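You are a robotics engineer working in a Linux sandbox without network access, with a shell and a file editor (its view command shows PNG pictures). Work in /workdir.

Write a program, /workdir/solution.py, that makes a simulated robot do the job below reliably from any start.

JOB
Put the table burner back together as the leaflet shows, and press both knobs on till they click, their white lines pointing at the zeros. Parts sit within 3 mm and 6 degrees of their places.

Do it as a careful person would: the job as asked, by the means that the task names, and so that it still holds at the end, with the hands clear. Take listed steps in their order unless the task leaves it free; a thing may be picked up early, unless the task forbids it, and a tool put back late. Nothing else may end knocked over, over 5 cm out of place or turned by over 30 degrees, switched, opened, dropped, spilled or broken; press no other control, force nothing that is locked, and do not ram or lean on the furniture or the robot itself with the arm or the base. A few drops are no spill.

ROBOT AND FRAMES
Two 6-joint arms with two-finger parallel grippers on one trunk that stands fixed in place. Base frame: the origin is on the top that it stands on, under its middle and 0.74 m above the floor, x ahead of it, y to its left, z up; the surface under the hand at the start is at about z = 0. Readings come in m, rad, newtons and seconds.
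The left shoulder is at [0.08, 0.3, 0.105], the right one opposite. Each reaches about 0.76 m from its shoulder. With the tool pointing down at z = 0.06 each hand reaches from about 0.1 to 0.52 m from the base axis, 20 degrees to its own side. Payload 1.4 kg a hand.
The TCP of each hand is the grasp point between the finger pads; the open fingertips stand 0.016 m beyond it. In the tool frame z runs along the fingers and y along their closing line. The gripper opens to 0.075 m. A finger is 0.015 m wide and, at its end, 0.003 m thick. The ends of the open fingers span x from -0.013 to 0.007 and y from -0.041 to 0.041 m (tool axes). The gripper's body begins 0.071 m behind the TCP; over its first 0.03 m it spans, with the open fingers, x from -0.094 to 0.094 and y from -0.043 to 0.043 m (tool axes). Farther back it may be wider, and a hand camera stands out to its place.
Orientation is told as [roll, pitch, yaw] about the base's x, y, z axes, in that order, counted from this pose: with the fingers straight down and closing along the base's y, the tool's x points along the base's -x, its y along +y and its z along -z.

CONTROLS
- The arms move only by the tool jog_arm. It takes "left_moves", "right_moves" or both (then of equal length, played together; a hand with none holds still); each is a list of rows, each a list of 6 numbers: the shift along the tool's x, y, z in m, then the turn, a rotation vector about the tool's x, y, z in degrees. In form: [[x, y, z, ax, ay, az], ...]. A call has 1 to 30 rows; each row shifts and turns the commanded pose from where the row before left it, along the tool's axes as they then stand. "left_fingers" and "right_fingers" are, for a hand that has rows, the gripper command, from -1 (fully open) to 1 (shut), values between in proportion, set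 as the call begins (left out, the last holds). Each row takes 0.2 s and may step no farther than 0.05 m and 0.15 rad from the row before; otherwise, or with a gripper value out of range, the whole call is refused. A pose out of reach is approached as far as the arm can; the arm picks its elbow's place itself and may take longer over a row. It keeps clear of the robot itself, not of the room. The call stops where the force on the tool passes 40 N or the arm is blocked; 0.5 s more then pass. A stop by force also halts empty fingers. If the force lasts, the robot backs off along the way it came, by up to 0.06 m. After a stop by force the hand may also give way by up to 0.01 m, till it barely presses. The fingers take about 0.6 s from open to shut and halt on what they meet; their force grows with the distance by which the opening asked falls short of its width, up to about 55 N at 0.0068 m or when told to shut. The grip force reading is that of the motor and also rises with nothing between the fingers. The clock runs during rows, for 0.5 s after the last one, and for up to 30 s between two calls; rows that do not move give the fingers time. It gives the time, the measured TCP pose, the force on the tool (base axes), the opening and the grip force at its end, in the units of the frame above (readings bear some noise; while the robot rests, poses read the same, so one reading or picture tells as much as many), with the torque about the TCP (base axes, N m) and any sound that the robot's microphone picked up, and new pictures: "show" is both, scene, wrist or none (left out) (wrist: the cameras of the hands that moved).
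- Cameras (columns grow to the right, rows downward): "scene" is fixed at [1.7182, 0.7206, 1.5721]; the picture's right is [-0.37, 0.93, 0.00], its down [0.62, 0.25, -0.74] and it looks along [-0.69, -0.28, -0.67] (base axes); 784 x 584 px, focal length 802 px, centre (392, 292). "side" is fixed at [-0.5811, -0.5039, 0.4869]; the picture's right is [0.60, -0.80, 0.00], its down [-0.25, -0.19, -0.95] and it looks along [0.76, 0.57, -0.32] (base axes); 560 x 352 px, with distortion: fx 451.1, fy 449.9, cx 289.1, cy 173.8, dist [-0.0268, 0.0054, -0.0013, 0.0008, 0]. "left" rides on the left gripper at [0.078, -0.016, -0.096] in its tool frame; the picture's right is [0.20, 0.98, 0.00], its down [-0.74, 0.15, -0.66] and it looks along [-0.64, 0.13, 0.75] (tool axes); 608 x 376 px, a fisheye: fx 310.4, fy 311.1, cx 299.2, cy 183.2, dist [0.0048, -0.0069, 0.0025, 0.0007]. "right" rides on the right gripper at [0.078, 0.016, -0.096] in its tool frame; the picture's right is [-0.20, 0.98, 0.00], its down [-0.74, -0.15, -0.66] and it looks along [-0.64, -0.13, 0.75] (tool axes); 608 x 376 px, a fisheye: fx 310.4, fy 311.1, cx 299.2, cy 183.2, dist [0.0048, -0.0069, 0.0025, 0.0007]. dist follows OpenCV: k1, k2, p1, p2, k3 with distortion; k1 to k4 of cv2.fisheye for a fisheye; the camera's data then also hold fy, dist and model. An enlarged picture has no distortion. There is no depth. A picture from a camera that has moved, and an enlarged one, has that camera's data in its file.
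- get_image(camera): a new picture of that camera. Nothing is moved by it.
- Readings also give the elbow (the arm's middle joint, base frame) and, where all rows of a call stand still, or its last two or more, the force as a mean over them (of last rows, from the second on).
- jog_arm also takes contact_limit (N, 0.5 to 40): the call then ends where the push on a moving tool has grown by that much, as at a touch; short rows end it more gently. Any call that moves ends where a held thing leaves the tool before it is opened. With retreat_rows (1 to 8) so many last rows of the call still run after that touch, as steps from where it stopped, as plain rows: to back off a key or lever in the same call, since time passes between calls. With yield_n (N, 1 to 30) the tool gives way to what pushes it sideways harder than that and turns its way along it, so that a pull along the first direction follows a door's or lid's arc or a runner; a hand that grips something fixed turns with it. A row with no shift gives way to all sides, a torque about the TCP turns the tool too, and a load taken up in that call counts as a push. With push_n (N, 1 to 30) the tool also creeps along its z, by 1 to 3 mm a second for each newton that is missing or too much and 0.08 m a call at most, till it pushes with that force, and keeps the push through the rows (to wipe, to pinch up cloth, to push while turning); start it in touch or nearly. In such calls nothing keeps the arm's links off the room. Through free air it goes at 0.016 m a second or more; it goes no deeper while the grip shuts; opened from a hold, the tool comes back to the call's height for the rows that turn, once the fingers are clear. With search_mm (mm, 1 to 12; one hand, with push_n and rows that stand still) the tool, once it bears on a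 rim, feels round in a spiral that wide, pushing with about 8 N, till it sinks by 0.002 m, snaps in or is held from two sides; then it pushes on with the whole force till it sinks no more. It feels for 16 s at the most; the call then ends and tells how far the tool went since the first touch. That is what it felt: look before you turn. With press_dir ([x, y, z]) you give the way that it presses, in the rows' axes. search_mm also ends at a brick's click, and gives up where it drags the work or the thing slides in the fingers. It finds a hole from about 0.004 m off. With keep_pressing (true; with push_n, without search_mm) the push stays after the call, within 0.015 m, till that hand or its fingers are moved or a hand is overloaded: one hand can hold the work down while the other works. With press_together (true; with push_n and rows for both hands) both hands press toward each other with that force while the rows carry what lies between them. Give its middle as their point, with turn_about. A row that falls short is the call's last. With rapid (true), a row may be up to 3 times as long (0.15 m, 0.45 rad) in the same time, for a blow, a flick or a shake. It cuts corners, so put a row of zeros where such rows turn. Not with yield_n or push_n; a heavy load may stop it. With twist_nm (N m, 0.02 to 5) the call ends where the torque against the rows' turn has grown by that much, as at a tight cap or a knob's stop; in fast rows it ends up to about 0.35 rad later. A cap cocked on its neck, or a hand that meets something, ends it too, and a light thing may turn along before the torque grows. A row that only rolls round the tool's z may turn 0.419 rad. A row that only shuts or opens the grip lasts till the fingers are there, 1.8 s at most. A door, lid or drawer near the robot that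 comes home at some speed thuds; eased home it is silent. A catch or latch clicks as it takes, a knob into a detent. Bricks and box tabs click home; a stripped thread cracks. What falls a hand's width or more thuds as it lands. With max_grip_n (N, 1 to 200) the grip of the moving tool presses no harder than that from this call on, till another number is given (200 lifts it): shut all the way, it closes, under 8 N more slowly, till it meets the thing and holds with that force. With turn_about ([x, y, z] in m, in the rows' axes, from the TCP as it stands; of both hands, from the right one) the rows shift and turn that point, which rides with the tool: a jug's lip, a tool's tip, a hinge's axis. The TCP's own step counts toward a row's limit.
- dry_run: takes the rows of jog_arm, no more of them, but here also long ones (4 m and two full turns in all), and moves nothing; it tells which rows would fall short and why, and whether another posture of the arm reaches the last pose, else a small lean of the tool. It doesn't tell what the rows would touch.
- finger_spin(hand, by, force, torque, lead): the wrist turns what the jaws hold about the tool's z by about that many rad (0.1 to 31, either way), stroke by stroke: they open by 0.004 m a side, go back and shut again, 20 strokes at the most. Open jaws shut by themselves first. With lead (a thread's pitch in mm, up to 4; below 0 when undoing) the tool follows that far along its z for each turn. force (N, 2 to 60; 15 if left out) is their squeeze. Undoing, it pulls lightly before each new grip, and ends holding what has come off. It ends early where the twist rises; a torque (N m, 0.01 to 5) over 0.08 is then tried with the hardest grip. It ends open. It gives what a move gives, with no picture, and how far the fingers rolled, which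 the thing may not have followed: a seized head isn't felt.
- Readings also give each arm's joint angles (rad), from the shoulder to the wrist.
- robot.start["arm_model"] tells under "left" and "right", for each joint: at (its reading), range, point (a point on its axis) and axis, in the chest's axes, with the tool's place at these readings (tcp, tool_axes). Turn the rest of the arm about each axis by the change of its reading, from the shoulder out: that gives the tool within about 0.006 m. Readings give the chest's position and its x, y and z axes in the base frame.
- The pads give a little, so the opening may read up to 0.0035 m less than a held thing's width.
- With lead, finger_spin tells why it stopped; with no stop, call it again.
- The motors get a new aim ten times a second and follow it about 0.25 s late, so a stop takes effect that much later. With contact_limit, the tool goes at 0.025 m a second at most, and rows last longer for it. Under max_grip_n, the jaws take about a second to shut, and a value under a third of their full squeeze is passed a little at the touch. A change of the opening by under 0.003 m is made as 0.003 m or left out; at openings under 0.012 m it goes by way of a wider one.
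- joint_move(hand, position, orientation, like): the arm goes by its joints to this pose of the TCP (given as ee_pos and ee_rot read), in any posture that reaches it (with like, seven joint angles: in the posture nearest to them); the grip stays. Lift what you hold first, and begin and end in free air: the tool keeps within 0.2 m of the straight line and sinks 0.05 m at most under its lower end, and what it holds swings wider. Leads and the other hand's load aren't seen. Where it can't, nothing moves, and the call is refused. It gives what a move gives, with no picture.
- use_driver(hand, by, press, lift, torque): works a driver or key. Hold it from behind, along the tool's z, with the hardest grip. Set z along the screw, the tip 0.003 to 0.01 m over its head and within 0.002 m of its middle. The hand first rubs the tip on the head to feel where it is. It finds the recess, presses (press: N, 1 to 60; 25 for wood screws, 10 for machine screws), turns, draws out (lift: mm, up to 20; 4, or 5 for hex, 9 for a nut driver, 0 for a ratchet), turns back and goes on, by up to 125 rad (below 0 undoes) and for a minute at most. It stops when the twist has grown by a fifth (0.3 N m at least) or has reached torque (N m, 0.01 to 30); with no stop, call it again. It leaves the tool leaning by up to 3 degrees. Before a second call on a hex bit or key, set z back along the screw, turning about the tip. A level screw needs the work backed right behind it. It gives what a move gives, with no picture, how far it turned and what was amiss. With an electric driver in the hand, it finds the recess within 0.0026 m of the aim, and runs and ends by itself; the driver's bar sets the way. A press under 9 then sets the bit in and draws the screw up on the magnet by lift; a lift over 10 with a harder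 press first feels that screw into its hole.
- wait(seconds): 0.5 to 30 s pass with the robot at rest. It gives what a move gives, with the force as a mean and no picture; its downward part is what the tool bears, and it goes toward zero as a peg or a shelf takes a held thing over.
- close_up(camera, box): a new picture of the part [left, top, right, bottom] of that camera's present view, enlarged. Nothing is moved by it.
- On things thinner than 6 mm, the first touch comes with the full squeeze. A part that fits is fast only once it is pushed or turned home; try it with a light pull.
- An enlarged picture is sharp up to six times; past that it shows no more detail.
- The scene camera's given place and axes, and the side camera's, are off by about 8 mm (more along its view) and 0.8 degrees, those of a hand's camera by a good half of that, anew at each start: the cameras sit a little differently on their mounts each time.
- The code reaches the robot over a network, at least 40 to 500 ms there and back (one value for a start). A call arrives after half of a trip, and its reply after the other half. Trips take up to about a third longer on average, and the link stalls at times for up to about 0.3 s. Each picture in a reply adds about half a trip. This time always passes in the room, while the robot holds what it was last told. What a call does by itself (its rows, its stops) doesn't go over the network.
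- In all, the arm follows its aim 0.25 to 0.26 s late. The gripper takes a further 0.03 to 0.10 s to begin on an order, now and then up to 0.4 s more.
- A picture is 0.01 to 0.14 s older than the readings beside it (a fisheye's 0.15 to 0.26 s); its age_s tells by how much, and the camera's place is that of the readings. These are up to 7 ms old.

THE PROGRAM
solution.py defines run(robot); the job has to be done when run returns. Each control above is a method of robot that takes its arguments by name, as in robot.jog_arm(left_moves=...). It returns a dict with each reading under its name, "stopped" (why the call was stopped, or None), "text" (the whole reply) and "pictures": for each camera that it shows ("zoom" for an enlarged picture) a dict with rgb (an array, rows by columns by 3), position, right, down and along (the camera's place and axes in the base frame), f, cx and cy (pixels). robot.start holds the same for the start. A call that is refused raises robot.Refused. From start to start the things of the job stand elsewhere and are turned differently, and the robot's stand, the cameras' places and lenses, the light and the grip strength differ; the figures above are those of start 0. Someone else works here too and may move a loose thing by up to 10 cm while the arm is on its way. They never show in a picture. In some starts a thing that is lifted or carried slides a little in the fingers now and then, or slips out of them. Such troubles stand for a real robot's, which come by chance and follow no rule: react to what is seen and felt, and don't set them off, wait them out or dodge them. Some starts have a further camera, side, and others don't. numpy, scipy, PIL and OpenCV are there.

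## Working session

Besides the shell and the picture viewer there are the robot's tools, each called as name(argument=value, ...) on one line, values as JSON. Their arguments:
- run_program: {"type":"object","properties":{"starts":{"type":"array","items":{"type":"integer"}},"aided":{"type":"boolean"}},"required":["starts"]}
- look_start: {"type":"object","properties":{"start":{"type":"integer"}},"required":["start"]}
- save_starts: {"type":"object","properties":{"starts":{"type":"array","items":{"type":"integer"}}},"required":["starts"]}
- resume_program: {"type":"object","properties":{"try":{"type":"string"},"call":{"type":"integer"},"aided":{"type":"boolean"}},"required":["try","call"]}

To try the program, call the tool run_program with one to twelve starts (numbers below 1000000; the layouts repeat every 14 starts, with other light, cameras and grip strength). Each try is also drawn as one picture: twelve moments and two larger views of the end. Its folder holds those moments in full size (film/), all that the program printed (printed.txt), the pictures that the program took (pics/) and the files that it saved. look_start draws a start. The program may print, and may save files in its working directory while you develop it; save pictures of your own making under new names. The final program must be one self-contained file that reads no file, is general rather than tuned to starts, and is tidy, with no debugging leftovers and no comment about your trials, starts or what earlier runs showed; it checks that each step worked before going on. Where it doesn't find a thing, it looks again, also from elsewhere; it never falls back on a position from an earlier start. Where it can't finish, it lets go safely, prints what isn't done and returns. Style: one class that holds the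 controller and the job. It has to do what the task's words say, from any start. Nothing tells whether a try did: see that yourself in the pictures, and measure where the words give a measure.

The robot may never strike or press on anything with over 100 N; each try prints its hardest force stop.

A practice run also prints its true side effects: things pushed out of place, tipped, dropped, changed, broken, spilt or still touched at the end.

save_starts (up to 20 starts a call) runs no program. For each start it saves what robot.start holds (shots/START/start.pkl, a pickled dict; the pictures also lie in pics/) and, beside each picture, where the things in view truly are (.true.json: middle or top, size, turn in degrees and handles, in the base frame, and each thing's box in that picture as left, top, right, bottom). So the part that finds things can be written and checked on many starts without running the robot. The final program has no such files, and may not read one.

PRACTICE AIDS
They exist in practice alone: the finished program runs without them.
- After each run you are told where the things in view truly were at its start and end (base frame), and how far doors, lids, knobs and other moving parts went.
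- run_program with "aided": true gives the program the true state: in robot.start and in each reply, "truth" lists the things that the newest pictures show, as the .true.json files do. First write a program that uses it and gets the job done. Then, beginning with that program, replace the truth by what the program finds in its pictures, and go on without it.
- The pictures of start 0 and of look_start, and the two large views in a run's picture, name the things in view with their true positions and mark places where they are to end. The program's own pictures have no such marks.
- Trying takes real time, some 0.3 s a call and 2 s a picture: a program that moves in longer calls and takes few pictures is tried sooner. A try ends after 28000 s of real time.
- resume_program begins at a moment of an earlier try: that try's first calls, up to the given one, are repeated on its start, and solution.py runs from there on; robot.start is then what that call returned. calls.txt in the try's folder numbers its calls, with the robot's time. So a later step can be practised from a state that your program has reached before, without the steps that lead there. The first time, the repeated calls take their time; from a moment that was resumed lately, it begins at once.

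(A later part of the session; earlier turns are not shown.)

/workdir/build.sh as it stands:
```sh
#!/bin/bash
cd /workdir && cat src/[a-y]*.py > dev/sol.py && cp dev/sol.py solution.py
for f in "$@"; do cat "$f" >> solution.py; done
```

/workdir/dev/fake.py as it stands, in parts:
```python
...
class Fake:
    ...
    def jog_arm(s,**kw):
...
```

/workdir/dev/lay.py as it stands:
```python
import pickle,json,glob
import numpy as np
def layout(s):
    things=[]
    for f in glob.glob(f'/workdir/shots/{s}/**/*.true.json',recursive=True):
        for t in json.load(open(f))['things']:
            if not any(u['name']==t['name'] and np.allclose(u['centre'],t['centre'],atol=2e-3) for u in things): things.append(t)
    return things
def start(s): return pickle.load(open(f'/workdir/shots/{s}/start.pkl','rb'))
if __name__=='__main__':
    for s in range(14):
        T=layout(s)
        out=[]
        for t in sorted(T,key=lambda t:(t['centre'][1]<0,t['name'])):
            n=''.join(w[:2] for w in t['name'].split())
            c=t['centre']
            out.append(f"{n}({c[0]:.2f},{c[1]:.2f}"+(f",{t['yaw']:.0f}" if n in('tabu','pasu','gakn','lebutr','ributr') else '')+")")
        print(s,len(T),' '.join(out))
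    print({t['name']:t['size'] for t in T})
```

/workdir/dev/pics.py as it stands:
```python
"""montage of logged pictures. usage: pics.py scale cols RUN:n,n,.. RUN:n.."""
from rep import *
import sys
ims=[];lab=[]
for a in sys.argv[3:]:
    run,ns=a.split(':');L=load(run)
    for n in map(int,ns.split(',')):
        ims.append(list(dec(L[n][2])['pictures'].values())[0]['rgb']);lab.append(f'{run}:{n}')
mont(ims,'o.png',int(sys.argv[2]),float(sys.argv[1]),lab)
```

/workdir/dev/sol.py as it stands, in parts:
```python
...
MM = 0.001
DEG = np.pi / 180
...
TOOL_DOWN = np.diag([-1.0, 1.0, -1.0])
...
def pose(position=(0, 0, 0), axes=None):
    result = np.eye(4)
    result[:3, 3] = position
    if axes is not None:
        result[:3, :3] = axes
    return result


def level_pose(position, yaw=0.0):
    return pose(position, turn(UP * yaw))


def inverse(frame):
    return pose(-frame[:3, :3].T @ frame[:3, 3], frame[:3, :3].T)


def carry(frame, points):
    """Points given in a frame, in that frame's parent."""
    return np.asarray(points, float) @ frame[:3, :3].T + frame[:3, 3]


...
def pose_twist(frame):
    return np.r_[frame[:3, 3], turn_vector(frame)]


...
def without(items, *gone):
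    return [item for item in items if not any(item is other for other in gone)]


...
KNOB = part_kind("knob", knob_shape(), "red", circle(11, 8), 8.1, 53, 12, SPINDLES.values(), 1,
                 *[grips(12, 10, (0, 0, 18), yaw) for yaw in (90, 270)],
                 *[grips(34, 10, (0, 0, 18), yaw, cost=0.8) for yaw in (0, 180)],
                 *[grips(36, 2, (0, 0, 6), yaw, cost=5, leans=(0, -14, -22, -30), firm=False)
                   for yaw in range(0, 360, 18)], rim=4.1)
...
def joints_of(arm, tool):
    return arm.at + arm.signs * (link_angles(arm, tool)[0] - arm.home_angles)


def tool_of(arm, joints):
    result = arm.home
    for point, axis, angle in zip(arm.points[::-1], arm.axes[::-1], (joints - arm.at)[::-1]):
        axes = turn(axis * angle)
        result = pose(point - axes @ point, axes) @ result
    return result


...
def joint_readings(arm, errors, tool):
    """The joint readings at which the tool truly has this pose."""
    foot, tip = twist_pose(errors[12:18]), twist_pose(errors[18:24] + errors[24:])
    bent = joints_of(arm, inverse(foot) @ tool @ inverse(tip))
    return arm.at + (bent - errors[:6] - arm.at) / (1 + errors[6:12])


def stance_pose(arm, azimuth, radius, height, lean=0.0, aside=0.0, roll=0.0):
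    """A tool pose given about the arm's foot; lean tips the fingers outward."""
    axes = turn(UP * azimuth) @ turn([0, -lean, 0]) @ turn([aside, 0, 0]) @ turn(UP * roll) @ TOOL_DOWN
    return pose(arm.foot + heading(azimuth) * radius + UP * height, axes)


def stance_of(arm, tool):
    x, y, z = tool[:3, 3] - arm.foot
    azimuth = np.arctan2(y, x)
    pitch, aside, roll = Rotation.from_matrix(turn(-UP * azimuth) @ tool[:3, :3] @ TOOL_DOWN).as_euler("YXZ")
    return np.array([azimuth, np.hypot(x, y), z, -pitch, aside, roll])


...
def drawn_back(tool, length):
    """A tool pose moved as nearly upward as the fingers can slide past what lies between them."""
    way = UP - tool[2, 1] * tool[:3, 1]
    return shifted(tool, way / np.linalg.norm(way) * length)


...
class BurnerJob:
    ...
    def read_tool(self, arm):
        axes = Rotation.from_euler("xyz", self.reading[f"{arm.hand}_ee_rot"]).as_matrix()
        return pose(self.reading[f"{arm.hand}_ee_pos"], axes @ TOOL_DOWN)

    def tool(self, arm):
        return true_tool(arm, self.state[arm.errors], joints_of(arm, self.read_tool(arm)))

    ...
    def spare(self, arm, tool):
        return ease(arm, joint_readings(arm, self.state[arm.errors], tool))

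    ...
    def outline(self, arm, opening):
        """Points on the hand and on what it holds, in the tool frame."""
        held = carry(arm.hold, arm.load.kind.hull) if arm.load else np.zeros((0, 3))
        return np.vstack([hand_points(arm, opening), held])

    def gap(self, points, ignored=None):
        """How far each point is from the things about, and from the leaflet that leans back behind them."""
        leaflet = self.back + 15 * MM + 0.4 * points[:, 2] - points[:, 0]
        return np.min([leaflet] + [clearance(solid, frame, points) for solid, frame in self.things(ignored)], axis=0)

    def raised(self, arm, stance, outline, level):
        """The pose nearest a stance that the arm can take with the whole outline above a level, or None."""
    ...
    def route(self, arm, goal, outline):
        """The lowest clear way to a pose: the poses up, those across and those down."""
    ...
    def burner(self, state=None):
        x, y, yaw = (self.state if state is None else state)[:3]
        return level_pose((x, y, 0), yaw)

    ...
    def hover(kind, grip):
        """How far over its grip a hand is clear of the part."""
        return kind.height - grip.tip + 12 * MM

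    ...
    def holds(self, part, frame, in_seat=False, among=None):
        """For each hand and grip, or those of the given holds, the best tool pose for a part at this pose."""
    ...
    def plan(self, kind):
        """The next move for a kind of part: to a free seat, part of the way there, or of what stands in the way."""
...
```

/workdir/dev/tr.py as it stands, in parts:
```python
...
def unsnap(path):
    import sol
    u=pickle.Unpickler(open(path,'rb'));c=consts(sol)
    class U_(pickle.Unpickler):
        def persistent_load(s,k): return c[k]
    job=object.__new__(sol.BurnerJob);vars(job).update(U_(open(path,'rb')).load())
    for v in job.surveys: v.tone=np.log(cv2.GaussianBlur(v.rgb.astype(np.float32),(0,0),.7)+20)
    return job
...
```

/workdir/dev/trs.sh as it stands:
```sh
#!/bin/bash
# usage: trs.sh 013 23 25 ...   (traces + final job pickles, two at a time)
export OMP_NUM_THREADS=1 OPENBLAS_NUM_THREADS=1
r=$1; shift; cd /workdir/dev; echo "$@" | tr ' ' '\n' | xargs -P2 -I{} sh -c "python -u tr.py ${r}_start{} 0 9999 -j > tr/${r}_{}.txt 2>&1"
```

```bash
cd /workdir/dev && cat tr.py fake.py && time ./trs.sh 020 114 && tail -60 tr/020_114.txt | cut -c1-220
```

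```text
"""Replays a run with the run's own solution.py and prints a compact trace. usage: trace.py run [from] [to]"""
import sys,glob,types
from rep import *
import rep
def module(run):
    src=open(glob.glob(f'/workdir/runs/{run}/solution.py')[0]).read()
    m=types.ModuleType('m');exec(compile(src,'solution.py','exec'),m.__dict__);return m
def f1(a): return '['+' '.join(f'{x:.1f}' for x in a)+']'
class _P(pickle.Pickler):
    def persistent_id(s,o): return s.ids.get(id(o))
def consts(m):
    d={}
    for i,k in enumerate(m.KINDS):
        d['k',i]=k
        for j,x in enumerate(k.seats): d['s',i,j]=x
        for j,x in enumerate(k.grips): d['g',i,j]=x
    return d
def snap(m,job,path):
    d={k:v for k,v in vars(job).items() if k!='robot' and not callable(v)}
    d['surveys']=[Record(**{k:x for k,x in vars(v).items() if k!='tone'}) for v in job.surveys]
    with open(path,'wb') as f:
        p=_P(f);p.ids={id(v):k for k,v in consts(m).items()};p.dump(d)
def unsnap(path):
    import sol
    u=pickle.Unpickler(open(path,'rb'));c=consts(sol)
    class U_(pickle.Unpickler):
        def persistent_load(s,k): return c[k]
    job=object.__new__(sol.BurnerJob);vars(job).update(U_(open(path,'rb')).load())
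    for v in job.surveys: v.tone=np.log(cv2.GaussianBlur(v.rgb.astype(np.float32),(0,0),.7)+20)
    return job
def trace(run,lo=0,hi=1e9,jogs=False,quiet=False):
    m=module(run);L=load(run);R=Replay(L);job=getattr(m,"Dropper",m.BurnerJob)(R);rec=[]
    def P(*a):
        if lo<=R.n<=hi and not quiet: print(R.n,*a)
        if R.n>hi: raise End()
    last={}
    ofs=m.fit_shape
    def fs(*a,**k):
        last['fit']=f=ofs(*a,**k);return f
    m.fit_shape=fs
    def hook(name,after,before=None):
        o=getattr(job,name,None)
        if o is None: return
        def w(*a,**k):
            b=before(*a,**k) if before else None
            r=o(*a,**k);after(r,b,*a,**k);return r
        setattr(job,name,w)
    def a_jog(r,b,arm,rows,opening=None,**o):
        rd=job.reading;h=arm.hand
        odd=[f'{k}: {v}' for k,v in rd.items() if not any(k.startswith(p) for p in('left_','right_','chest','time','text','pictures','truth','stopped','head','stops so','left joints','right joints'))]
        if jogs or rd['stopped'] or odd:
            P('    jog',len(rows),o or '',f1(job.tool(arm)[:3,3]/MM),'F',rd[h+'_contact_force'],'op',rd[h+'_opening'],rd[h+'_finger_force'],(rd['stopped'] or '')[:110],str(odd)[:250] if odd else '')
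    hook('jog',a_jog)
    hook('plan',lambda r,b,kind:P('PLAN',kind.name,r.arm.hand,f'cost {r.cost:.1f} w{r.grip.width/MM:.0f}','turning' if r.place is None else 'relay' if r.seat is None else '',*[(m.stance_of(r.arm,t)/[DEG,MM,MM,DEG,DEG,DEG]).round().astype(int) for t in(r.pick,r.place) if t is not None],'part',f1(m.carry(r.part.pose,UP*r.part.kind.height/2)/MM),round(tilt_of(r.part.pose)/DEG)))
    hook('pick_up',lambda r,b,mv:P('  picked opening',job.opening(mv.arm)))
    def a_load(r,b,v):
        r=r is not False
        f=last['fit'];last['load']=f'load {f.score:.2f}/{f.count} d{f1(pose_twist(v.arm.hold@inverse(b))/U)}' if r else f'load LOST {f.score:.2f}'
        rec.append(Record(n=R.n,what='load',view=v,kind=v.arm.load.kind.name,pose=f.pose,ok=r,score=f.score))
        if not r: P(last['load'])
    hook('sight_load',a_load,lambda v:v.arm.hold)
    def a_b(r,b,v):
        f=last['fit'];g=inverse(v.camera)@job.burner()
        last['b']=f'burner {"" if r else "FAIL "}{f.score:.2f}/{f.count} d{f1((pose_twist(inverse(v.tool)@g@inverse(b)@v.tool)/U)[:3])}'
        rec.append(Record(n=R.n,what='burner',view=v,pose=g,ok=r,score=f.score,fitted=[(p.kind.name,p.seat) for p in job.fitted],held=bool(v.arm.load)))
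        if not v.arm.load: P('  ',last['b'])
    hook('sight_burner',a_b,lambda v:inverse(v.camera)@job.burner())
    hook('measure',lambda r,b,*a,**k:P('  off',f1(r/U),last['load'],last.get('b')))
    hook('sits_right',lambda r,b,arm,p:P('  sits',p.kind.name,r,round(last['sight'].score,2),f1(job.misfit(p.kind,p.seat,last['sight'].pose)/U)))
    osi=m.sight
    def si(*a,**k):
        last['sight']=r=osi(*a,**k);return r
    m.sight=si
    hook('aim',lambda r,b,mv,v,sp:P(f"  aim {last['sight'].score:.2f}",f1((mv.part.pose-b)[:3,3]/MM),'z',round(mv.part.pose[2,3]/MM,1),'tilt',round(tilt_of(mv.part.pose)/DEG)),lambda mv,v,sp:mv.part.pose)
    import os
    ofi=m.find_strayed;cf=f'cache/fs_{run}.pkl';C=pickle.load(open(cf,'rb')) if os.path.exists(cf) else {}
    def fi(view,kind,screens=(),known=()):
        if R.n not in C:
            C[R.n]=dict(run=run,n=R.n,view={k:x for k,x in vars(view).items() if k not in('arm','tone','strayed')},kind=kind.name,screens=screens,known=[],res=[(p.pose,p.score,p.merit) for p in ofi(view,kind,screens,known)]);pickle.dump(C,open(cf,'wb'))
        P('  strayed',*[f"{np.round(carry(p,UP*kind.height/2)/MM).astype(int)} t{tilt_of(p)/DEG:.0f} {s:.2f} {me:.0f} |" for p,s,me in C[R.n]['res'][:2]])
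        return [Record(kind=kind,pose=p,score=s,merit=me) for p,s,me in C[R.n]['res']]
    m.find_strayed=fi
    def pr(*a):
        P('PRINT',*a,round(last['sight'].score,2));snap(m,job,f'tr/{run}_{R.n}.pkl')
    m.print=pr
    try: job.work()
    except End as e: pass
    except RuntimeError as e: print('END',R.n,e)
    return job,rec,L
if __name__=='__main__':
    a=sys.argv[1:];j='-j' in a;a=[x for x in a if x!='-j']
    trace(a[0],*map(int,a[1:]),jogs=j)
from sol import *
import lay
class Fake:
    Refused=KeyError
    def __init__(s,n):
        s.start=lay.start(n);s.r={k:v for k,v in s.start.items() if k!='pictures'};s.r['stopped']=None;s.r['text']='';s.rows=0;s.calls=0
    def jog_arm(s,**kw):
        s.r=dict(s.r);s.calls+=1
        for h in('left','right'):
            if h+'_moves' not in kw: continue
            T=pose(s.r[h+'_ee_pos'],Rotation.from_euler('xyz',s.r[h+'_ee_rot']).as_matrix()@TOOL_DOWN)
            assert 1<=len(kw[h+'_moves'])<=30
            for row in np.array(kw[h+'_moves']):
                assert np.linalg.norm(row[:3])<.05 and np.linalg.norm(row[3:])*DEG<.15,row
                T=T@twist_pose(row*[1,1,1,DEG,DEG,DEG]);s.rows+=1
            s.r[h+'_ee_pos']=T[:3,3];s.r[h+'_ee_rot']=Rotation.from_matrix(T[:3,:3]@TOOL_DOWN).as_euler('xyz')
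            if h+'_fingers' in kw: s.r[h+'_opening']=(1-kw[h+'_fingers'])/2*.075
        return s.r
365   picked opening 0.0112
366     jog 7  [238.2 341.5 104.8] F [-1.7, -0.4, -1.5] op 0.0112 58.5  
367     jog 30  [372.2 158.9 107.9] F [-0.8, 0.8, -0.4] op 0.0112 58.0  
368     jog 4  [407.5 106.2 112.4] F [-3.7, 2.5, -1.4] op 0.0112 58.3  
369     jog 2  [409.1 106.5 112.0] F [-2.3, 1.3, -1.5] op 0.0112 58.2  
370   off [-0.7 -1.0 33.6 0.5 0.2 0.3] load 0.68/110 d[1.8 -0.1 -0.6 -0.2 -0.3 -0.1] burner 0.66/131 d[-0.1 -1.0 0.5]
371     jog 3  [408.8 106.2 96.2] F [0.4, 1.6, 0.8] op 0.0112 58.6  
372     jog 2  [408.4 105.3 95.9] F [-0.3, 0.2, -0.4] op 0.0112 57.7  
373   off [0.0 -0.8 17.1 0.0 0.0 0.1] load 0.68/106 d[-0.1 -0.1 -0.2 -0.1 0.2 -0.0] burner 0.67/97 d[-0.9 -0.3 -0.1]
374     jog 1  [408.6 104.5 92.5] F [0.3, 0.6, 0.7] op 0.0112 58.6  
375     jog 1 {'contact_limit': 9} [408.1 104.9 88.4] F [-1.6, 1.7, 0.0] op 0.0112 58.6  
376     jog 10 {'push_n': 30, 'press_dir': [0.0976214284980805, 0.006593774543146574, 0.9952017779502149]} [406.8 107.0 71.9] F [0.1, -1.2, 26.3] op 0.0112 58.1  ['heard: snap']
377     jog 8 {'push_n': 2, 'press_dir': [0.0976214284980805, 0.006593774543146574, 0.9952017779502149]} [409.2 105.9 77.5] F [-2.9, 1.9, 4.1] op 0.0112 58.3  
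378     jog 2  [407.2 105.9 76.7] F [-1.1, -0.8, 3.1] op 0.0212 0.0  
379     jog 4  [408.1 105.0 102.2] F [-2.0, 0.6, -0.9] op 0.0212 0.0  
380    burner 0.69/83 d[0.3 -0.6 0.3]
380   sits knob True 0.69 [-0.2 0.5 -0.2 0.5 0.1 -0.1]
380 PLAN knob right cost 4.9 w12  [ 13 190  30  21  -5 -12] [ 66 497  79  22   1   2] part [251.0 -256.7 16.2] 0
381     jog 1  [407.7 105.1 110.5] F [-1.5, 0.1, -1.1] op 0.0212 0.0  
382     jog 19  [236.4 447.3 154.8] F [1.4, 1.9, 1.9] op 0.0212 0.1  
383     jog 2  [235.9 447.2 155.4] F [-1.9, -0.9, -0.5] op 0.0212 0.1  
384     jog 15  [244.3 -256.5 96.0] F [1.2, 0.3, 1.1] op 0.0266 0.1  
385     jog 3  [245.0 -256.3 86.7] F [-0.5, -0.5, 0.7] op 0.0266 0.1  
386   aim 0.70 [0.4 -0.1 -0.4] z 2.0 tilt 0
387     jog 4  [247.0 -256.7 53.2] F [-0.6, -0.2, 0.5] op 0.0266 0.0  
388   aim 0.68 [-1.6 0.3 1.6] z 3.6 tilt 0
389     jog 1  [245.9 -257.7 49.4] F [1.2, 0.7, 1.5] op 0.0266 0.0  
390     jog 4 {'contact_limit': 9} [244.9 -257.4 30.7] F [-1.1, -0.4, 1.2] op 0.0266 0.1  
391     jog 2  [245.1 -257.4 30.5] F [-1.0, 0.6, 1.0] op 0.0112 58.2  
391   picked opening 0.0112
392     jog 11  [245.0 -256.8 149.4] F [-1.1, 0.2, -2.1] op 0.0112 58.3  
393     jog 22  [260.4 155.0 152.1] F [-2.4, -6.7, -3.5] op 0.0112 57.6  
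394     jog 6  [259.8 154.0 110.5] F [0.2, 3.0, 0.9] op 0.0112 57.3  
395   off [-0.2 1.1 28.2 -0.1 0.7 0.5] load 0.74/97 d[-0.2 0.1 0.9 0.4 -0.4 -0.6] burner 0.68/118 d[-1.6 -0.1 -2.0]
396     jog 2  [261.0 154.0 96.6] F [1.0, 1.4, 1.9] op 0.0112 58.1  
397     jog 2  [259.6 154.7 96.6] F [0.2, 0.5, 0.5] op 0.0112 57.8  
398   off [-0.4 -0.3 17.0 0.0 0.0 0.3] load 0.73/94 d[-0.1 -0.0 -0.2 -0.1 -0.1 -0.1] burner 0.69/88 d[0.1 0.6 -0.1]
399     jog 1  [260.3 154.8 94.7] F [0.9, 1.7, 1.0] op 0.0112 58.1  
400     jog 2 {'contact_limit': 9} [258.6 154.8 87.7] F [1.6, 1.2, -0.4] op 0.0112 58.6  
401     jog 10 {'push_n': 30, 'press_dir': [0.3674939744808761, -0.012674051612284971, 0.9299395395056486]} [257.3 153.4 69.7] F [-1.6, -5.0, 26.4] op 0.0112 58.0  ['heard: snap']
402     jog 8 {'push_n': 2, 'press_dir': [0.3674939744808761, -0.012674051612284971, 0.9299395395056486]} [258.4 155.2 77.5] F [-2.9, -7.4, 3.9] op 0.0112 58.0  
403     jog 2  [257.7 155.8 77.6] F [-1.5, -3.0, 2.6] op 0.0212 0.1  
404     jog 4  [258.3 156.2 103.5] F [-1.2, -2.9, -0.7] op 0.0212 0.1  
405    burner 0.75/61 d[-0.6 0.8 -0.3]
405   sits knob True 0.73 [0.6 -0.4 -0.3 -0.1 0.3 -0.2]
406     jog 4  [258.2 155.7 140.6] F [-1.6, -3.8, -1.9] op 0.0212 0.0  
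407     jog 30  [333.7 -384.6 143.5] F [2.6, -0.7, 1.6] op 0.0212 0.1  
408     jog 6  [237.2 -448.7 153.1] F [1.3, -1.6, 1.2] op 0.0212 0.0  
409     jog 2  [236.0 -447.7 155.0] F [-0.2, -0.4, -0.8] op 0.0212 0.0  
410     jog 22  [326.4 41.7 149.1] F [-3.6, 3.2, -1.0] op 0.0749 0.0  
411     jog 2  [327.4 42.4 150.3] F [-0.4, -0.1, 0.4] op 0.0749 0.0  
412    burner 0.67/152 d[0.3 1.7 -0.3]
412   sits pan support True 0.7 [-0.9 0.1 -1.2 0.1 -0.0 0.2]
413     jog 6  [213.3 76.7 152.4] F [1.2, -1.9, 0.6] op 0.0749 0.0  
414     jog 2  [211.7 77.1 150.8] F [-0.3, 1.4, -0.1] op 0.0749 0.1  
415    burner 0.66/153 d[0.6 -0.7 -0.0]
415   sits pan support True 0.72 [0.1 0.1 -0.7 0.3 0.1 -0.2]
416     jog 25  [234.6 447.8 154.3] F [-0.6, -0.7, -1.4] op 0.0749 0.0  
417     jog 2  [235.9 448.5 155.8] F [-1.4, -0.7, -1.1] op 0.0749 0.0  
417 PRINT The burner is put together. 0.72
real	0m59.413s
user	0m58.947s
sys	0m0.614s
```

```bash
cd /workdir/dev && export OMP_NUM_THREADS=1 OPENBLAS_NUM_THREADS=1 && cat > t16.py <<'EOF'
from tr import *
from fake import Fake
job=unsnap('tr/020_start114_417.pkl')
r=Fake(2);r.r=dict(job.reading);r.r['text']='';r.r['left_opening']=.0212;job.robot=r
k=[p for p in job.fitted if p.kind is KNOB][0];print((job.burner()@k.seat)[:3,3])
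job.fitted=without(job.fitted,k)
job.loose=[Record(kind=KNOB,pose=level_pose((.178,-.058,0),62*DEG),merit=1,sure=True)]
S=[DEG,MM,MM,DEG,DEG,DEG]
m=job.plan(KNOB);a=m.arm
print(a.hand,m.cost,m.grip.width,stance_of(a,m.pick)/S,stance_of(a,m.place)/S,m.seat is None)
out=job.outline(a,m.grip.opening)
goal=job.raised(a,stance_of(a,drawn_back(m.pick,job.hover(KNOB,m.grip)+.015)),out,.07)
way=job.route(a,goal,out);print(way.gap)
for n in('up','across','down'):
  for t in getattr(way,n):
    j=joint_readings(a,job.state[a.errors],t);rd=tool_of(a,j)
    print(n,(stance_of(a,t)/S).round(),(t[:3,3]/MM).round(),'gap',round(job.gap(carry(t,out)).min()/MM),'low',round(carry(t,out)[:,2].min()/MM),'spare %.2f'%job.spare(a,t),j,(rd[:3,3]/MM).round())
for p,e in(([0.2636, 0.0535, 0.1295],[0.365, -0.035, -0.478]),([0.2582, 0.0455, 0.1369],[0.426, -0.081, -0.581])):
    job.reading=dict(job.reading,left_ee_pos=p,left_ee_rot=e);t=job.tool(a)
    g=job.gap(carry(t,out));print(t[:3,3]/MM,stance_of(a,t)/S,g.min()/MM,out[g.argmin()]/MM,joints_of(a,job.read_tool(a)))
EOF
python t16.py
```

```text
[0.41 0.1  0.05]
left 2.6194025710543607 0.034 [-71.31 374.54  26.25   4.12  -4.36 -46.53] [-29.56 394.76  79.25   5.94   0.84   8.05] False
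0.02737925457020614
across [ 40. 230. 156.   0.   0.   0.] [236. 449. 156.] gap 100 low 140 spare 0.03 [-0.69  0.04  1.67  1.48  1.59  0.03] [232. 445. 156.]
across [ 36. 235. 153.   0.  -0.  -1.] [249. 439. 153.] gap 100 low 137 spare 0.04 [-0.63  0.06  1.66  1.47  1.58  0.  ] [245. 437. 154.]
across [ 32. 240. 151.   0.  -0.  -3.] [263. 429. 151.] gap 100 low 135 spare 0.05 [-0.56  0.08  1.65  1.46  1.58 -0.03] [258. 427. 151.]
across [ 29. 245. 149.   1.  -0.  -5.] [275. 418. 149.] gap 100 low 132 spare 0.06 [-0.49  0.09  1.65  1.45  1.58 -0.05] [270. 417. 149.]
across [ 25. 250. 146.   1.  -1.  -6.] [287. 405. 146.] gap 100 low 130 spare 0.07 [-0.42  0.11  1.64  1.44  1.57 -0.08] [282. 405. 146.]
across [ 21. 255. 144.   1.  -1.  -8.] [298. 391. 144.] gap 100 low 127 spare 0.08 [-0.36  0.12  1.63  1.43  1.57 -0.11] [293. 392. 144.]
across [ 17. 260. 141.   1.  -1. -10.] [308. 377. 141.] gap 100 low 125 spare 0.09 [-0.29  0.14  1.62  1.42  1.57 -0.14] [304. 378. 141.]
across [ 13. 265. 141.   1.  -1. -11.] [318. 361. 141.] gap 100 low 125 spare 0.09 [-0.22  0.16  1.6   1.42  1.56 -0.16] [313. 363. 141.]
across [  9. 270. 141.   1.  -1. -13.] [326. 344. 141.] gap 100 low 125 spare 0.09 [-0.15  0.17  1.58  1.42  1.56 -0.19] [322. 347. 141.]
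across [  6. 275. 142.   1.  -1. -14.] [334. 327. 142.] gap 100 low 125 spare 0.09 [-0.09  0.19  1.56  1.42  1.56 -0.22] [329. 331. 141.]
across [  2. 280. 142.   1.  -1. -16.] [340. 308. 142.] gap 100 low 125 spare 0.09 [-0.02  0.2   1.54  1.43  1.55 -0.25] [336. 313. 141.]
across [ -2. 285. 142.   2.  -2. -18.] [345. 290. 142.] gap 100 low 125 spare 0.09 [ 0.05  0.22  1.52  1.43  1.55 -0.28] [341. 295. 142.]
across [ -6. 290. 142.   2.  -2. -19.] [348. 270. 142.] gap 100 low 125 spare 0.09 [ 0.12  0.24  1.5   1.43  1.55 -0.3 ] [345. 276. 142.]
across [-10. 295. 142.   2.  -2. -21.] [350. 250. 142.] gap 100 low 125 spare 0.08 [ 0.18  0.25  1.48  1.43  1.54 -0.33] [347. 257. 142.]
across [-14. 300. 142.   2.  -2. -22.] [351. 229. 142.] gap 100 low 125 spare 0.08 [ 0.25  0.27  1.46  1.43  1.54 -0.36] [349. 237. 142.]
across [-18. 305. 142.   2.  -2. -24.] [351. 208. 142.] gap 77 low 125 spare 0.08 [ 0.32  0.28  1.44  1.44  1.53 -0.39] [348. 217. 142.]
across [-21. 310. 142.   2.  -2. -26.] [348. 187. 142.] gap 73 low 125 spare 0.08 [ 0.38  0.29  1.42  1.44  1.53 -0.41] [347. 196. 142.]
across [-25. 315. 142.   2.  -3. -27.] [345. 166. 142.] gap 65 low 125 spare 0.07 [ 0.45  0.31  1.4   1.44  1.53 -0.44] [344. 176. 142.]
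across [-29. 320. 142.   3.  -3. -29.] [339. 145. 142.] gap 50 low 125 spare 0.07 [ 0.52  0.32  1.38  1.44  1.53 -0.47] [339. 155. 142.]
across [-33. 325. 142.   3.  -3. -30.] [333. 124. 142.] gap 40 low 125 spare 0.07 [ 0.59  0.34  1.36  1.45  1.52 -0.5 ] [333. 134. 143.]
across [-37. 330. 142.   3.  -3. -32.] [324. 103. 142.] gap 38 low 125 spare 0.07 [ 0.65  0.35  1.34  1.45  1.52 -0.53] [325. 114. 143.]
across [-41. 335. 142.   3.  -3. -34.] [314.  82. 142.] gap 37 low 125 spare 0.06 [ 0.72  0.36  1.32  1.45  1.52 -0.55] [316.  94. 143.]
across [-44. 340. 142.   3.  -3. -35.] [302.  62. 142.] gap 29 low 125 spare 0.06 [ 0.79  0.38  1.29  1.46  1.51 -0.58] [305.  74. 143.]
across [-48. 345. 142.   3.  -3. -37.] [289.  43. 142.] gap 27 low 125 spare 0.05 [ 0.85  0.39  1.27  1.46  1.51 -0.61] [293.  55. 143.]
across [-52. 350. 142.   3.  -4. -38.] [275.  24. 142.] gap 27 low 125 spare 0.05 [ 0.92  0.41  1.25  1.46  1.51 -0.64] [279.  37. 144.]
across [-56. 355. 141.   4.  -4. -40.] [258.   6. 141.] gap 36 low 125 spare 0.05 [ 0.99  0.42  1.23  1.47  1.5  -0.66] [264.  19. 144.]
across [-60. 360. 141.   4.  -4. -42.] [241. -11. 141.] gap 30 low 125 spare 0.04 [ 1.06  0.43  1.21  1.47  1.5  -0.69] [247.   2. 144.]
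across [-64. 365. 141.   4.  -4. -43.] [222. -26. 141.] gap 32 low 125 spare 0.04 [ 1.12  0.45  1.19  1.48  1.5  -0.72] [229. -14. 144.]
across [-67. 370. 141.   4.  -4. -45.] [201. -41. 141.] gap 45 low 125 spare 0.03 [ 1.19  0.46  1.17  1.48  1.5  -0.75] [209. -28. 145.]
across [-71. 375. 141.   4.  -4. -47.] [180. -55. 141.] gap 62 low 125 spare 0.03 [ 1.26  0.47  1.15  1.49  1.49 -0.78] [189. -42. 145.]
down [-71. 375. 141.   4.  -4. -47.] [180. -55. 141.] gap 62 low 125 spare 0.03 [ 1.26  0.47  1.15  1.49  1.49 -0.78] [189. -42. 145.]
down [-71. 375. 129.   4.  -4. -47.] [180. -55. 129.] gap 58 low 113 spare 0.08 [ 1.26  0.46  1.21  1.43  1.49 -0.77] [189. -42. 133.]
down [-71. 375. 117.   4.  -4. -47.] [180. -55. 117.] gap 54 low 101 spare 0.13 [ 1.26  0.46  1.26  1.38  1.49 -0.77] [189. -42. 121.]
down [-71. 375. 105.   4.  -4. -47.] [180. -55. 105.] gap 52 low 89 spare 0.18 [ 1.26  0.46  1.32  1.33  1.49 -0.77] [188. -42. 109.]
down [-71. 375.  93.   4.  -4. -47.] [180. -55.  93.] gap 48 low 77 spare 0.22 [ 1.26  0.46  1.36  1.29  1.49 -0.77] [188. -43.  97.]
down [-71. 375.  86.   4.  -4. -47.] [180. -55.  86.] gap 44 low 70 spare 0.22 [ 1.26  0.46  1.39  1.26  1.49 -0.77] [188. -43.  90.]
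[257.71  41.57 125.32] [-52.58 325.67 125.32  -4.71  19.8   25.72] 17.847048607041103 [ -7.1 -27.3  14.5] [0.98 0.47 1.26 1.56 1.9  0.54]
[251.4   33.41 132.65] [-54.31 328.47 132.65  -2.23  24.33  21.93] 25.19449544768377 [ -4.7 -27.   16. ] [1.05 0.46 1.26 1.56 1.98 0.52]
```

```bash
cd /workdir/dev && export OMP_NUM_THREADS=1 OPENBLAS_NUM_THREADS=1 && cat > t17.py <<'EOF'
from tr import *
from fake import Fake
job=unsnap('tr/020_start114_417.pkl')
r=Fake(2);r.r=dict(job.reading);r.r['text']='';r.r['left_opening']=.0212;job.robot=r
k=[p for p in job.fitted if p.kind is KNOB][0]
job.fitted=without(job.fitted,k)
part=Record(kind=KNOB,pose=level_pose((.178,-.058,0),62*DEG),merit=1,sure=True);job.loose=[part]
S=[DEG,MM,MM,DEG,DEG,DEG]
for h in job.holds(part,part.pose):
  a=h.arm
  if a.hand!='left' or h.grip.width>.02: continue
  out=job.outline(a,h.grip.opening)
  goal=job.raised(a,stance_of(a,drawn_back(h.tool,job.hover(KNOB,h.grip)+.015)),out,.07)
  try: way=job.route(a,goal,out)
  except RuntimeError as e: print(e);continue
  print(round(h.cost,1),(stance_of(a,h.tool)/S).round(),round(way.gap/MM),[round(carry(t,out)[:,2].min()/MM) for t in way.across][-8:])
print([(p.kind.name,p.seat[:2,3]) for p in job.fitted])
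EOF
python t17.py; ls ../runs/019_start114/pics | tail -32 | grep png | tr '\n' ' '; python pics.py 0.6 4 019_start114:362,369,371,379,383,387,390,395,397,405,408,416
```

```text
1.5 [-72. 375.  26.  -0.   0.  44.] 5 [95, 95, 95, 95, 95, 95, 95, 95]
2.1 [-72. 376.  27.  -8.  -8.  43.] 17 [125, 125, 125, 125, 125, 125, 125, 125]
[('drip ring', array([-0.08,  0.03])), ('drip ring', array([0.08, 0.03])), ('large burner body', array([-0.08,  0.03])), ('small burner body', array([0.08, 0.03])), ('large flame crown', array([-0.08,  0.03])), ('small flame crown', array([0.08, 0.03])), ('large burner cap', array([-0.08,  0.03])), ('small burner cap', array([0.08, 0.03])), ('pan support', array([-0.08,  0.03])), ('pan support', array([0.08, 0.03])), ('knob', array([ 0.08, -0.08]))]
358_zoom.png 362_zoom.png 369_left.png 371_zoom.png 379_left.png 383_left.png 387_left.png 390_zoom.png 395_left.png 397_zoom.png 405_zoom.png 408_zoom.png 416_zoom.png 422_right.png 424_zoom.png 432_zoom.png Traceback (most recent call last):
  File "/workdir/dev/pics.py", line 6, in <module>
    run,ns=a.split(':');L=load(run)
                          ~~~~^^^^^
  File "/workdir/dev/rep.py", line 7, in load
    f=open(glob.glob(f'/workdir/runs/{run}/log.pkl')[0],'rb');L=[]
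           ~~~~~~~~~~~~~~~~~~~~~~~~~~~~~~~~~~~~~~~~~^^^
IndexError: list index out of range
```

```bash
cd /workdir && cat > dev/w_free.py <<'EOF'

def run(robot):
    r=robot.start
    def show(tag,r):
        print(tag,r["left_ee_pos"],r["left_joint angles"],r["stopped"],[l for l in r["text"].split("\n") if "reach" in l])
    print(r.keys())
    T=pose(r["left_ee_pos"],Rotation.from_euler("xyz",r["left_ee_rot"]).as_matrix()@TOOL_DOWN)
    arm=Record(foot=np.array([.06,.3,0]))
    s=stance_of(arm,T)
    for lean,opt in ((4,{}),(8,{}),(8,dict(yield_n=5)),(15,dict(rapid=True))):
        G=stance_pose(arm,*s[:3],s[3]+lean*DEG,*s[4:])
        r=robot.jog_arm(left_moves=[(pose_twist(inverse(T)@G)/[1,1,1,DEG,DEG,DEG]).tolist()],**opt);show((lean,opt),r)
        if "out of reach" not in r["text"]: return
    G=stance_pose(arm,*s[:3],s[3]+8*DEG,*s[4:])
    try:
        r=robot.joint_move(hand="left",position=G[:3,3].tolist(),orientation=Rotation.from_matrix(G[:3,:3]@TOOL_DOWN).as_euler("xyz").tolist(),like=list(r["left_joint angles"]));show("joint",r);print(r["text"][-300:])
    except robot.Refused as e: print("refused",e)
EOF
./build.sh dev/w_free.py
```

```text
(no output)
```

resume_program(try="019_start114", call=397, aided=true)

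```text
start 114: the program ran to its end; ended at 667 s after 1 calls; force stops 0; side effects: none; picture: runs/024_start114/film.png
truly, at the start (base frame, m): table burner middle [0.303, 0.062, 0.033], turned 159.0 degrees; drip ring middle [0.27, 0.451, 0.011], turned -88.0 degrees; large burner body middle [0.467, 0.333, 0.022], turned -88.0 degrees; large flame crown middle [0.39, -0.225, 0.012], turned -91.0 degrees; large burner cap middle [0.299, 0.326, 0.011], turned -88.0 degrees; pan support middle [0.427, 0.453, 0.031], turned -88.0 degrees; drip ring middle [0.281, -0.351, 0.011], turned -91.0 degrees; small burner body middle [0.475, -0.227, 0.022], turned -91.0 degrees; small flame crown middle [0.382, 0.329, 0.012], turned -88.0 degrees; small burner cap middle [0.307, -0.224, 0.011], turned -91.0 degrees; pan support middle [0.438, -0.348, 0.031], turned -91.0 degrees; gas knob middle [0.231, 0.346, 0.016], turned -53.0 degrees; gas knob middle [0.253, -0.252, 0.016], turned 90.0 degrees; right burner tray middle [0.364, -0.3, 0.007], turned -91.0 degrees; left burner tray middle [0.354, 0.403, 0.007], turned -88.0 degrees; burner leaflet middle [0.649, 0.092, 0.133], turned -90.0 degrees
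truly, at the end (base frame, m): table burner middle [0.303, 0.062, 0.033], turned 159.0 degrees; drip ring middle [0.22, 0.064, 0.057], turned 144.0 degrees; large burner body middle [0.366, 0.009, 0.052], turned -139.0 degrees; large flame crown middle [0.367, 0.008, 0.073], turned -22.0 degrees; large burner cap middle [0.366, 0.008, 0.082], turned -64.0 degrees; pan support middle [0.222, 0.064, 0.071], turned 159.0 degrees; drip ring middle [0.365, 0.008, 0.057], turned 36.0 degrees; small burner body middle [0.22, 0.064, 0.052], turned 128.0 degrees; small flame crown middle [0.221, 0.064, 0.073], turned -154.0 degrees; small burner cap middle [0.221, 0.064, 0.082], turned 8.0 degrees; pan support middle [0.367, 0.008, 0.071], turned -21.0 degrees; gas knob middle [0.259, 0.165, 0.065], turned 158.0 degrees; gas knob middle [0.178, -0.058, 0.012], turned 62.0 degrees; red staff t-shirt middle [0.188, -0.587, 0.044], its own corners (two of the hem, then the upper outer ends) [[0.179, -0.493, 0.005], [0.207, -0.597, 0.002], [0.058, -0.506, 0.012], [0.247, -0.517, 0.001]], the middle of its top edge [0.155, -0.698, 0.005], 12% lying open; right burner tray middle [0.364, -0.3, 0.007], turned -91.0 degrees; burner leaflet middle [0.649, 0.092, 0.133], turned -90.0 degrees
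dict_keys(['stopped', 'text', 'time', 'left_ee_pos', 'left_ee_rot', 'left_contact_force', 'left_moment', 'left_opening', 'left_finger_force', 'left_joint angles', 'left_elbow', 'left hand out of reach, approached as far as the arm can', 'right_ee_pos', 'right_ee_rot', 'right_contact_force', 'right_moment', 'right_opening', 'right_finger_force', 'right_joint angles', 'right_elbow', "left joints allow a turn about the tool's z of", 'chest position', 'chest axes', 'stops so far', 'truth', 'pictures', 'arm_model'])
(4, {}) [0.2577, 0.0416, 0.138] [1.061, 0.447, 0.0, 1.265, 1.538, 1.986, 0.546] None []
```

```bash
cd /workdir && ./build.sh
cd dev && cat ed.py && cp sol.py sol_old.py && sed -n 1,104p ../src/a_geometry.py
```

```text
def sub(path, old, new):
    path='/workdir/src/'+path;s=open(path).read(); assert s.count(old)==1,(path,old,s.count(old)); open(path,'w').write(s.replace(old,new))
def between(path, start, end, new):
    path='/workdir/src/'+path;s=open(path).read(); a=s.index(start); b=s.index(end,a) if end else len(s); open(path,'w').write(s[:a]+new+s[b:])
"""Puts the table burner back together: drip rings, bodies, crowns, caps, pan supports, then the knobs.

Every thing is found by fitting its shape to the edges in the pictures of the cameras on the hands. Each
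part is measured where it lies, again in the hand over its seat, and once more after it is let go.
"""
from contextlib import suppress
from itertools import combinations, islice, permutations, product
from types import SimpleNamespace as Record

import cv2
import numpy as np
from scipy.ndimage import zoom
from scipy.optimize import least_squares
from scipy.spatial import KDTree
from scipy.spatial.transform import Rotation

MM = 0.001
DEG = np.pi / 180
UP = np.array([0.0, 0.0, 1.0])
TOOL_DOWN = np.diag([-1.0, 1.0, -1.0])


# ---------------------------------------------------------------- poses

def turn(vector):
    """Rotation matrix of a rotation vector."""
    return cv2.Rodrigues(np.asarray(vector, float))[0]


def turn_vector(matrix):
    return Rotation.from_matrix(matrix[:3, :3]).as_rotvec()


def pose(position=(0, 0, 0), axes=None):
    result = np.eye(4)
    result[:3, 3] = position
    if axes is not None:
        result[:3, :3] = axes
    return result


def level_pose(position, yaw=0.0):
    return pose(position, turn(UP * yaw))


def inverse(frame):
    return pose(-frame[:3, :3].T @ frame[:3, 3], frame[:3, :3].T)


def carry(frame, points):
    """Points given in a frame, in that frame's parent."""
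    return np.asarray(points, float) @ frame[:3, :3].T + frame[:3, 3]


def shifted(frame, shift):
    return pose(frame[:3, 3] + shift, frame[:3, :3])


def twist_pose(twist):
    return pose(twist[:3], turn(twist[3:]))


def pose_twist(frame):
    return np.r_[frame[:3, 3], turn_vector(frame)]


def yaw_of(frame):
    return np.arctan2(frame[1, 0] - frame[0, 1], frame[0, 0] + frame[1, 1])


def tilt_of(frame):
    return np.arccos(np.clip(frame[2, 2], -1, 1))


def levelled(frame, limit):
    """A pose without its tilt, if that is under the limit."""
    return level_pose(frame[:3, 3], yaw_of(frame)) if tilt_of(frame) < limit else frame


def wrap(angle, period=2 * np.pi):
    return (angle + period / 2) % period - period / 2


def heading(angle):
    return np.array([np.cos(angle), np.sin(angle), 0.0])


def slants(tilts, step):
    """Rotations that tip the z axis by these tilts in all directions, about a step apart (degrees)."""
    return [turn(heading(way) * tilt * DEG) for tilt in tilts
            for way in np.linspace(0, 2 * np.pi, 1 + int(360 / step * np.sin(tilt * DEG)), endpoint=False)]


def distance(frame, other):
    return np.linalg.norm(frame[:3, 3] - other[:3, 3])


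def spread_of(shift, angle):
    """Standard errors of a twist, from mm and degrees: one number for all three axes or one for each."""
    return np.r_[np.ones(3) * shift * MM, np.ones(3) * angle * DEG]


def without(items, *gone):
    return [item for item in items if not any(item is other for other in gone)]
```

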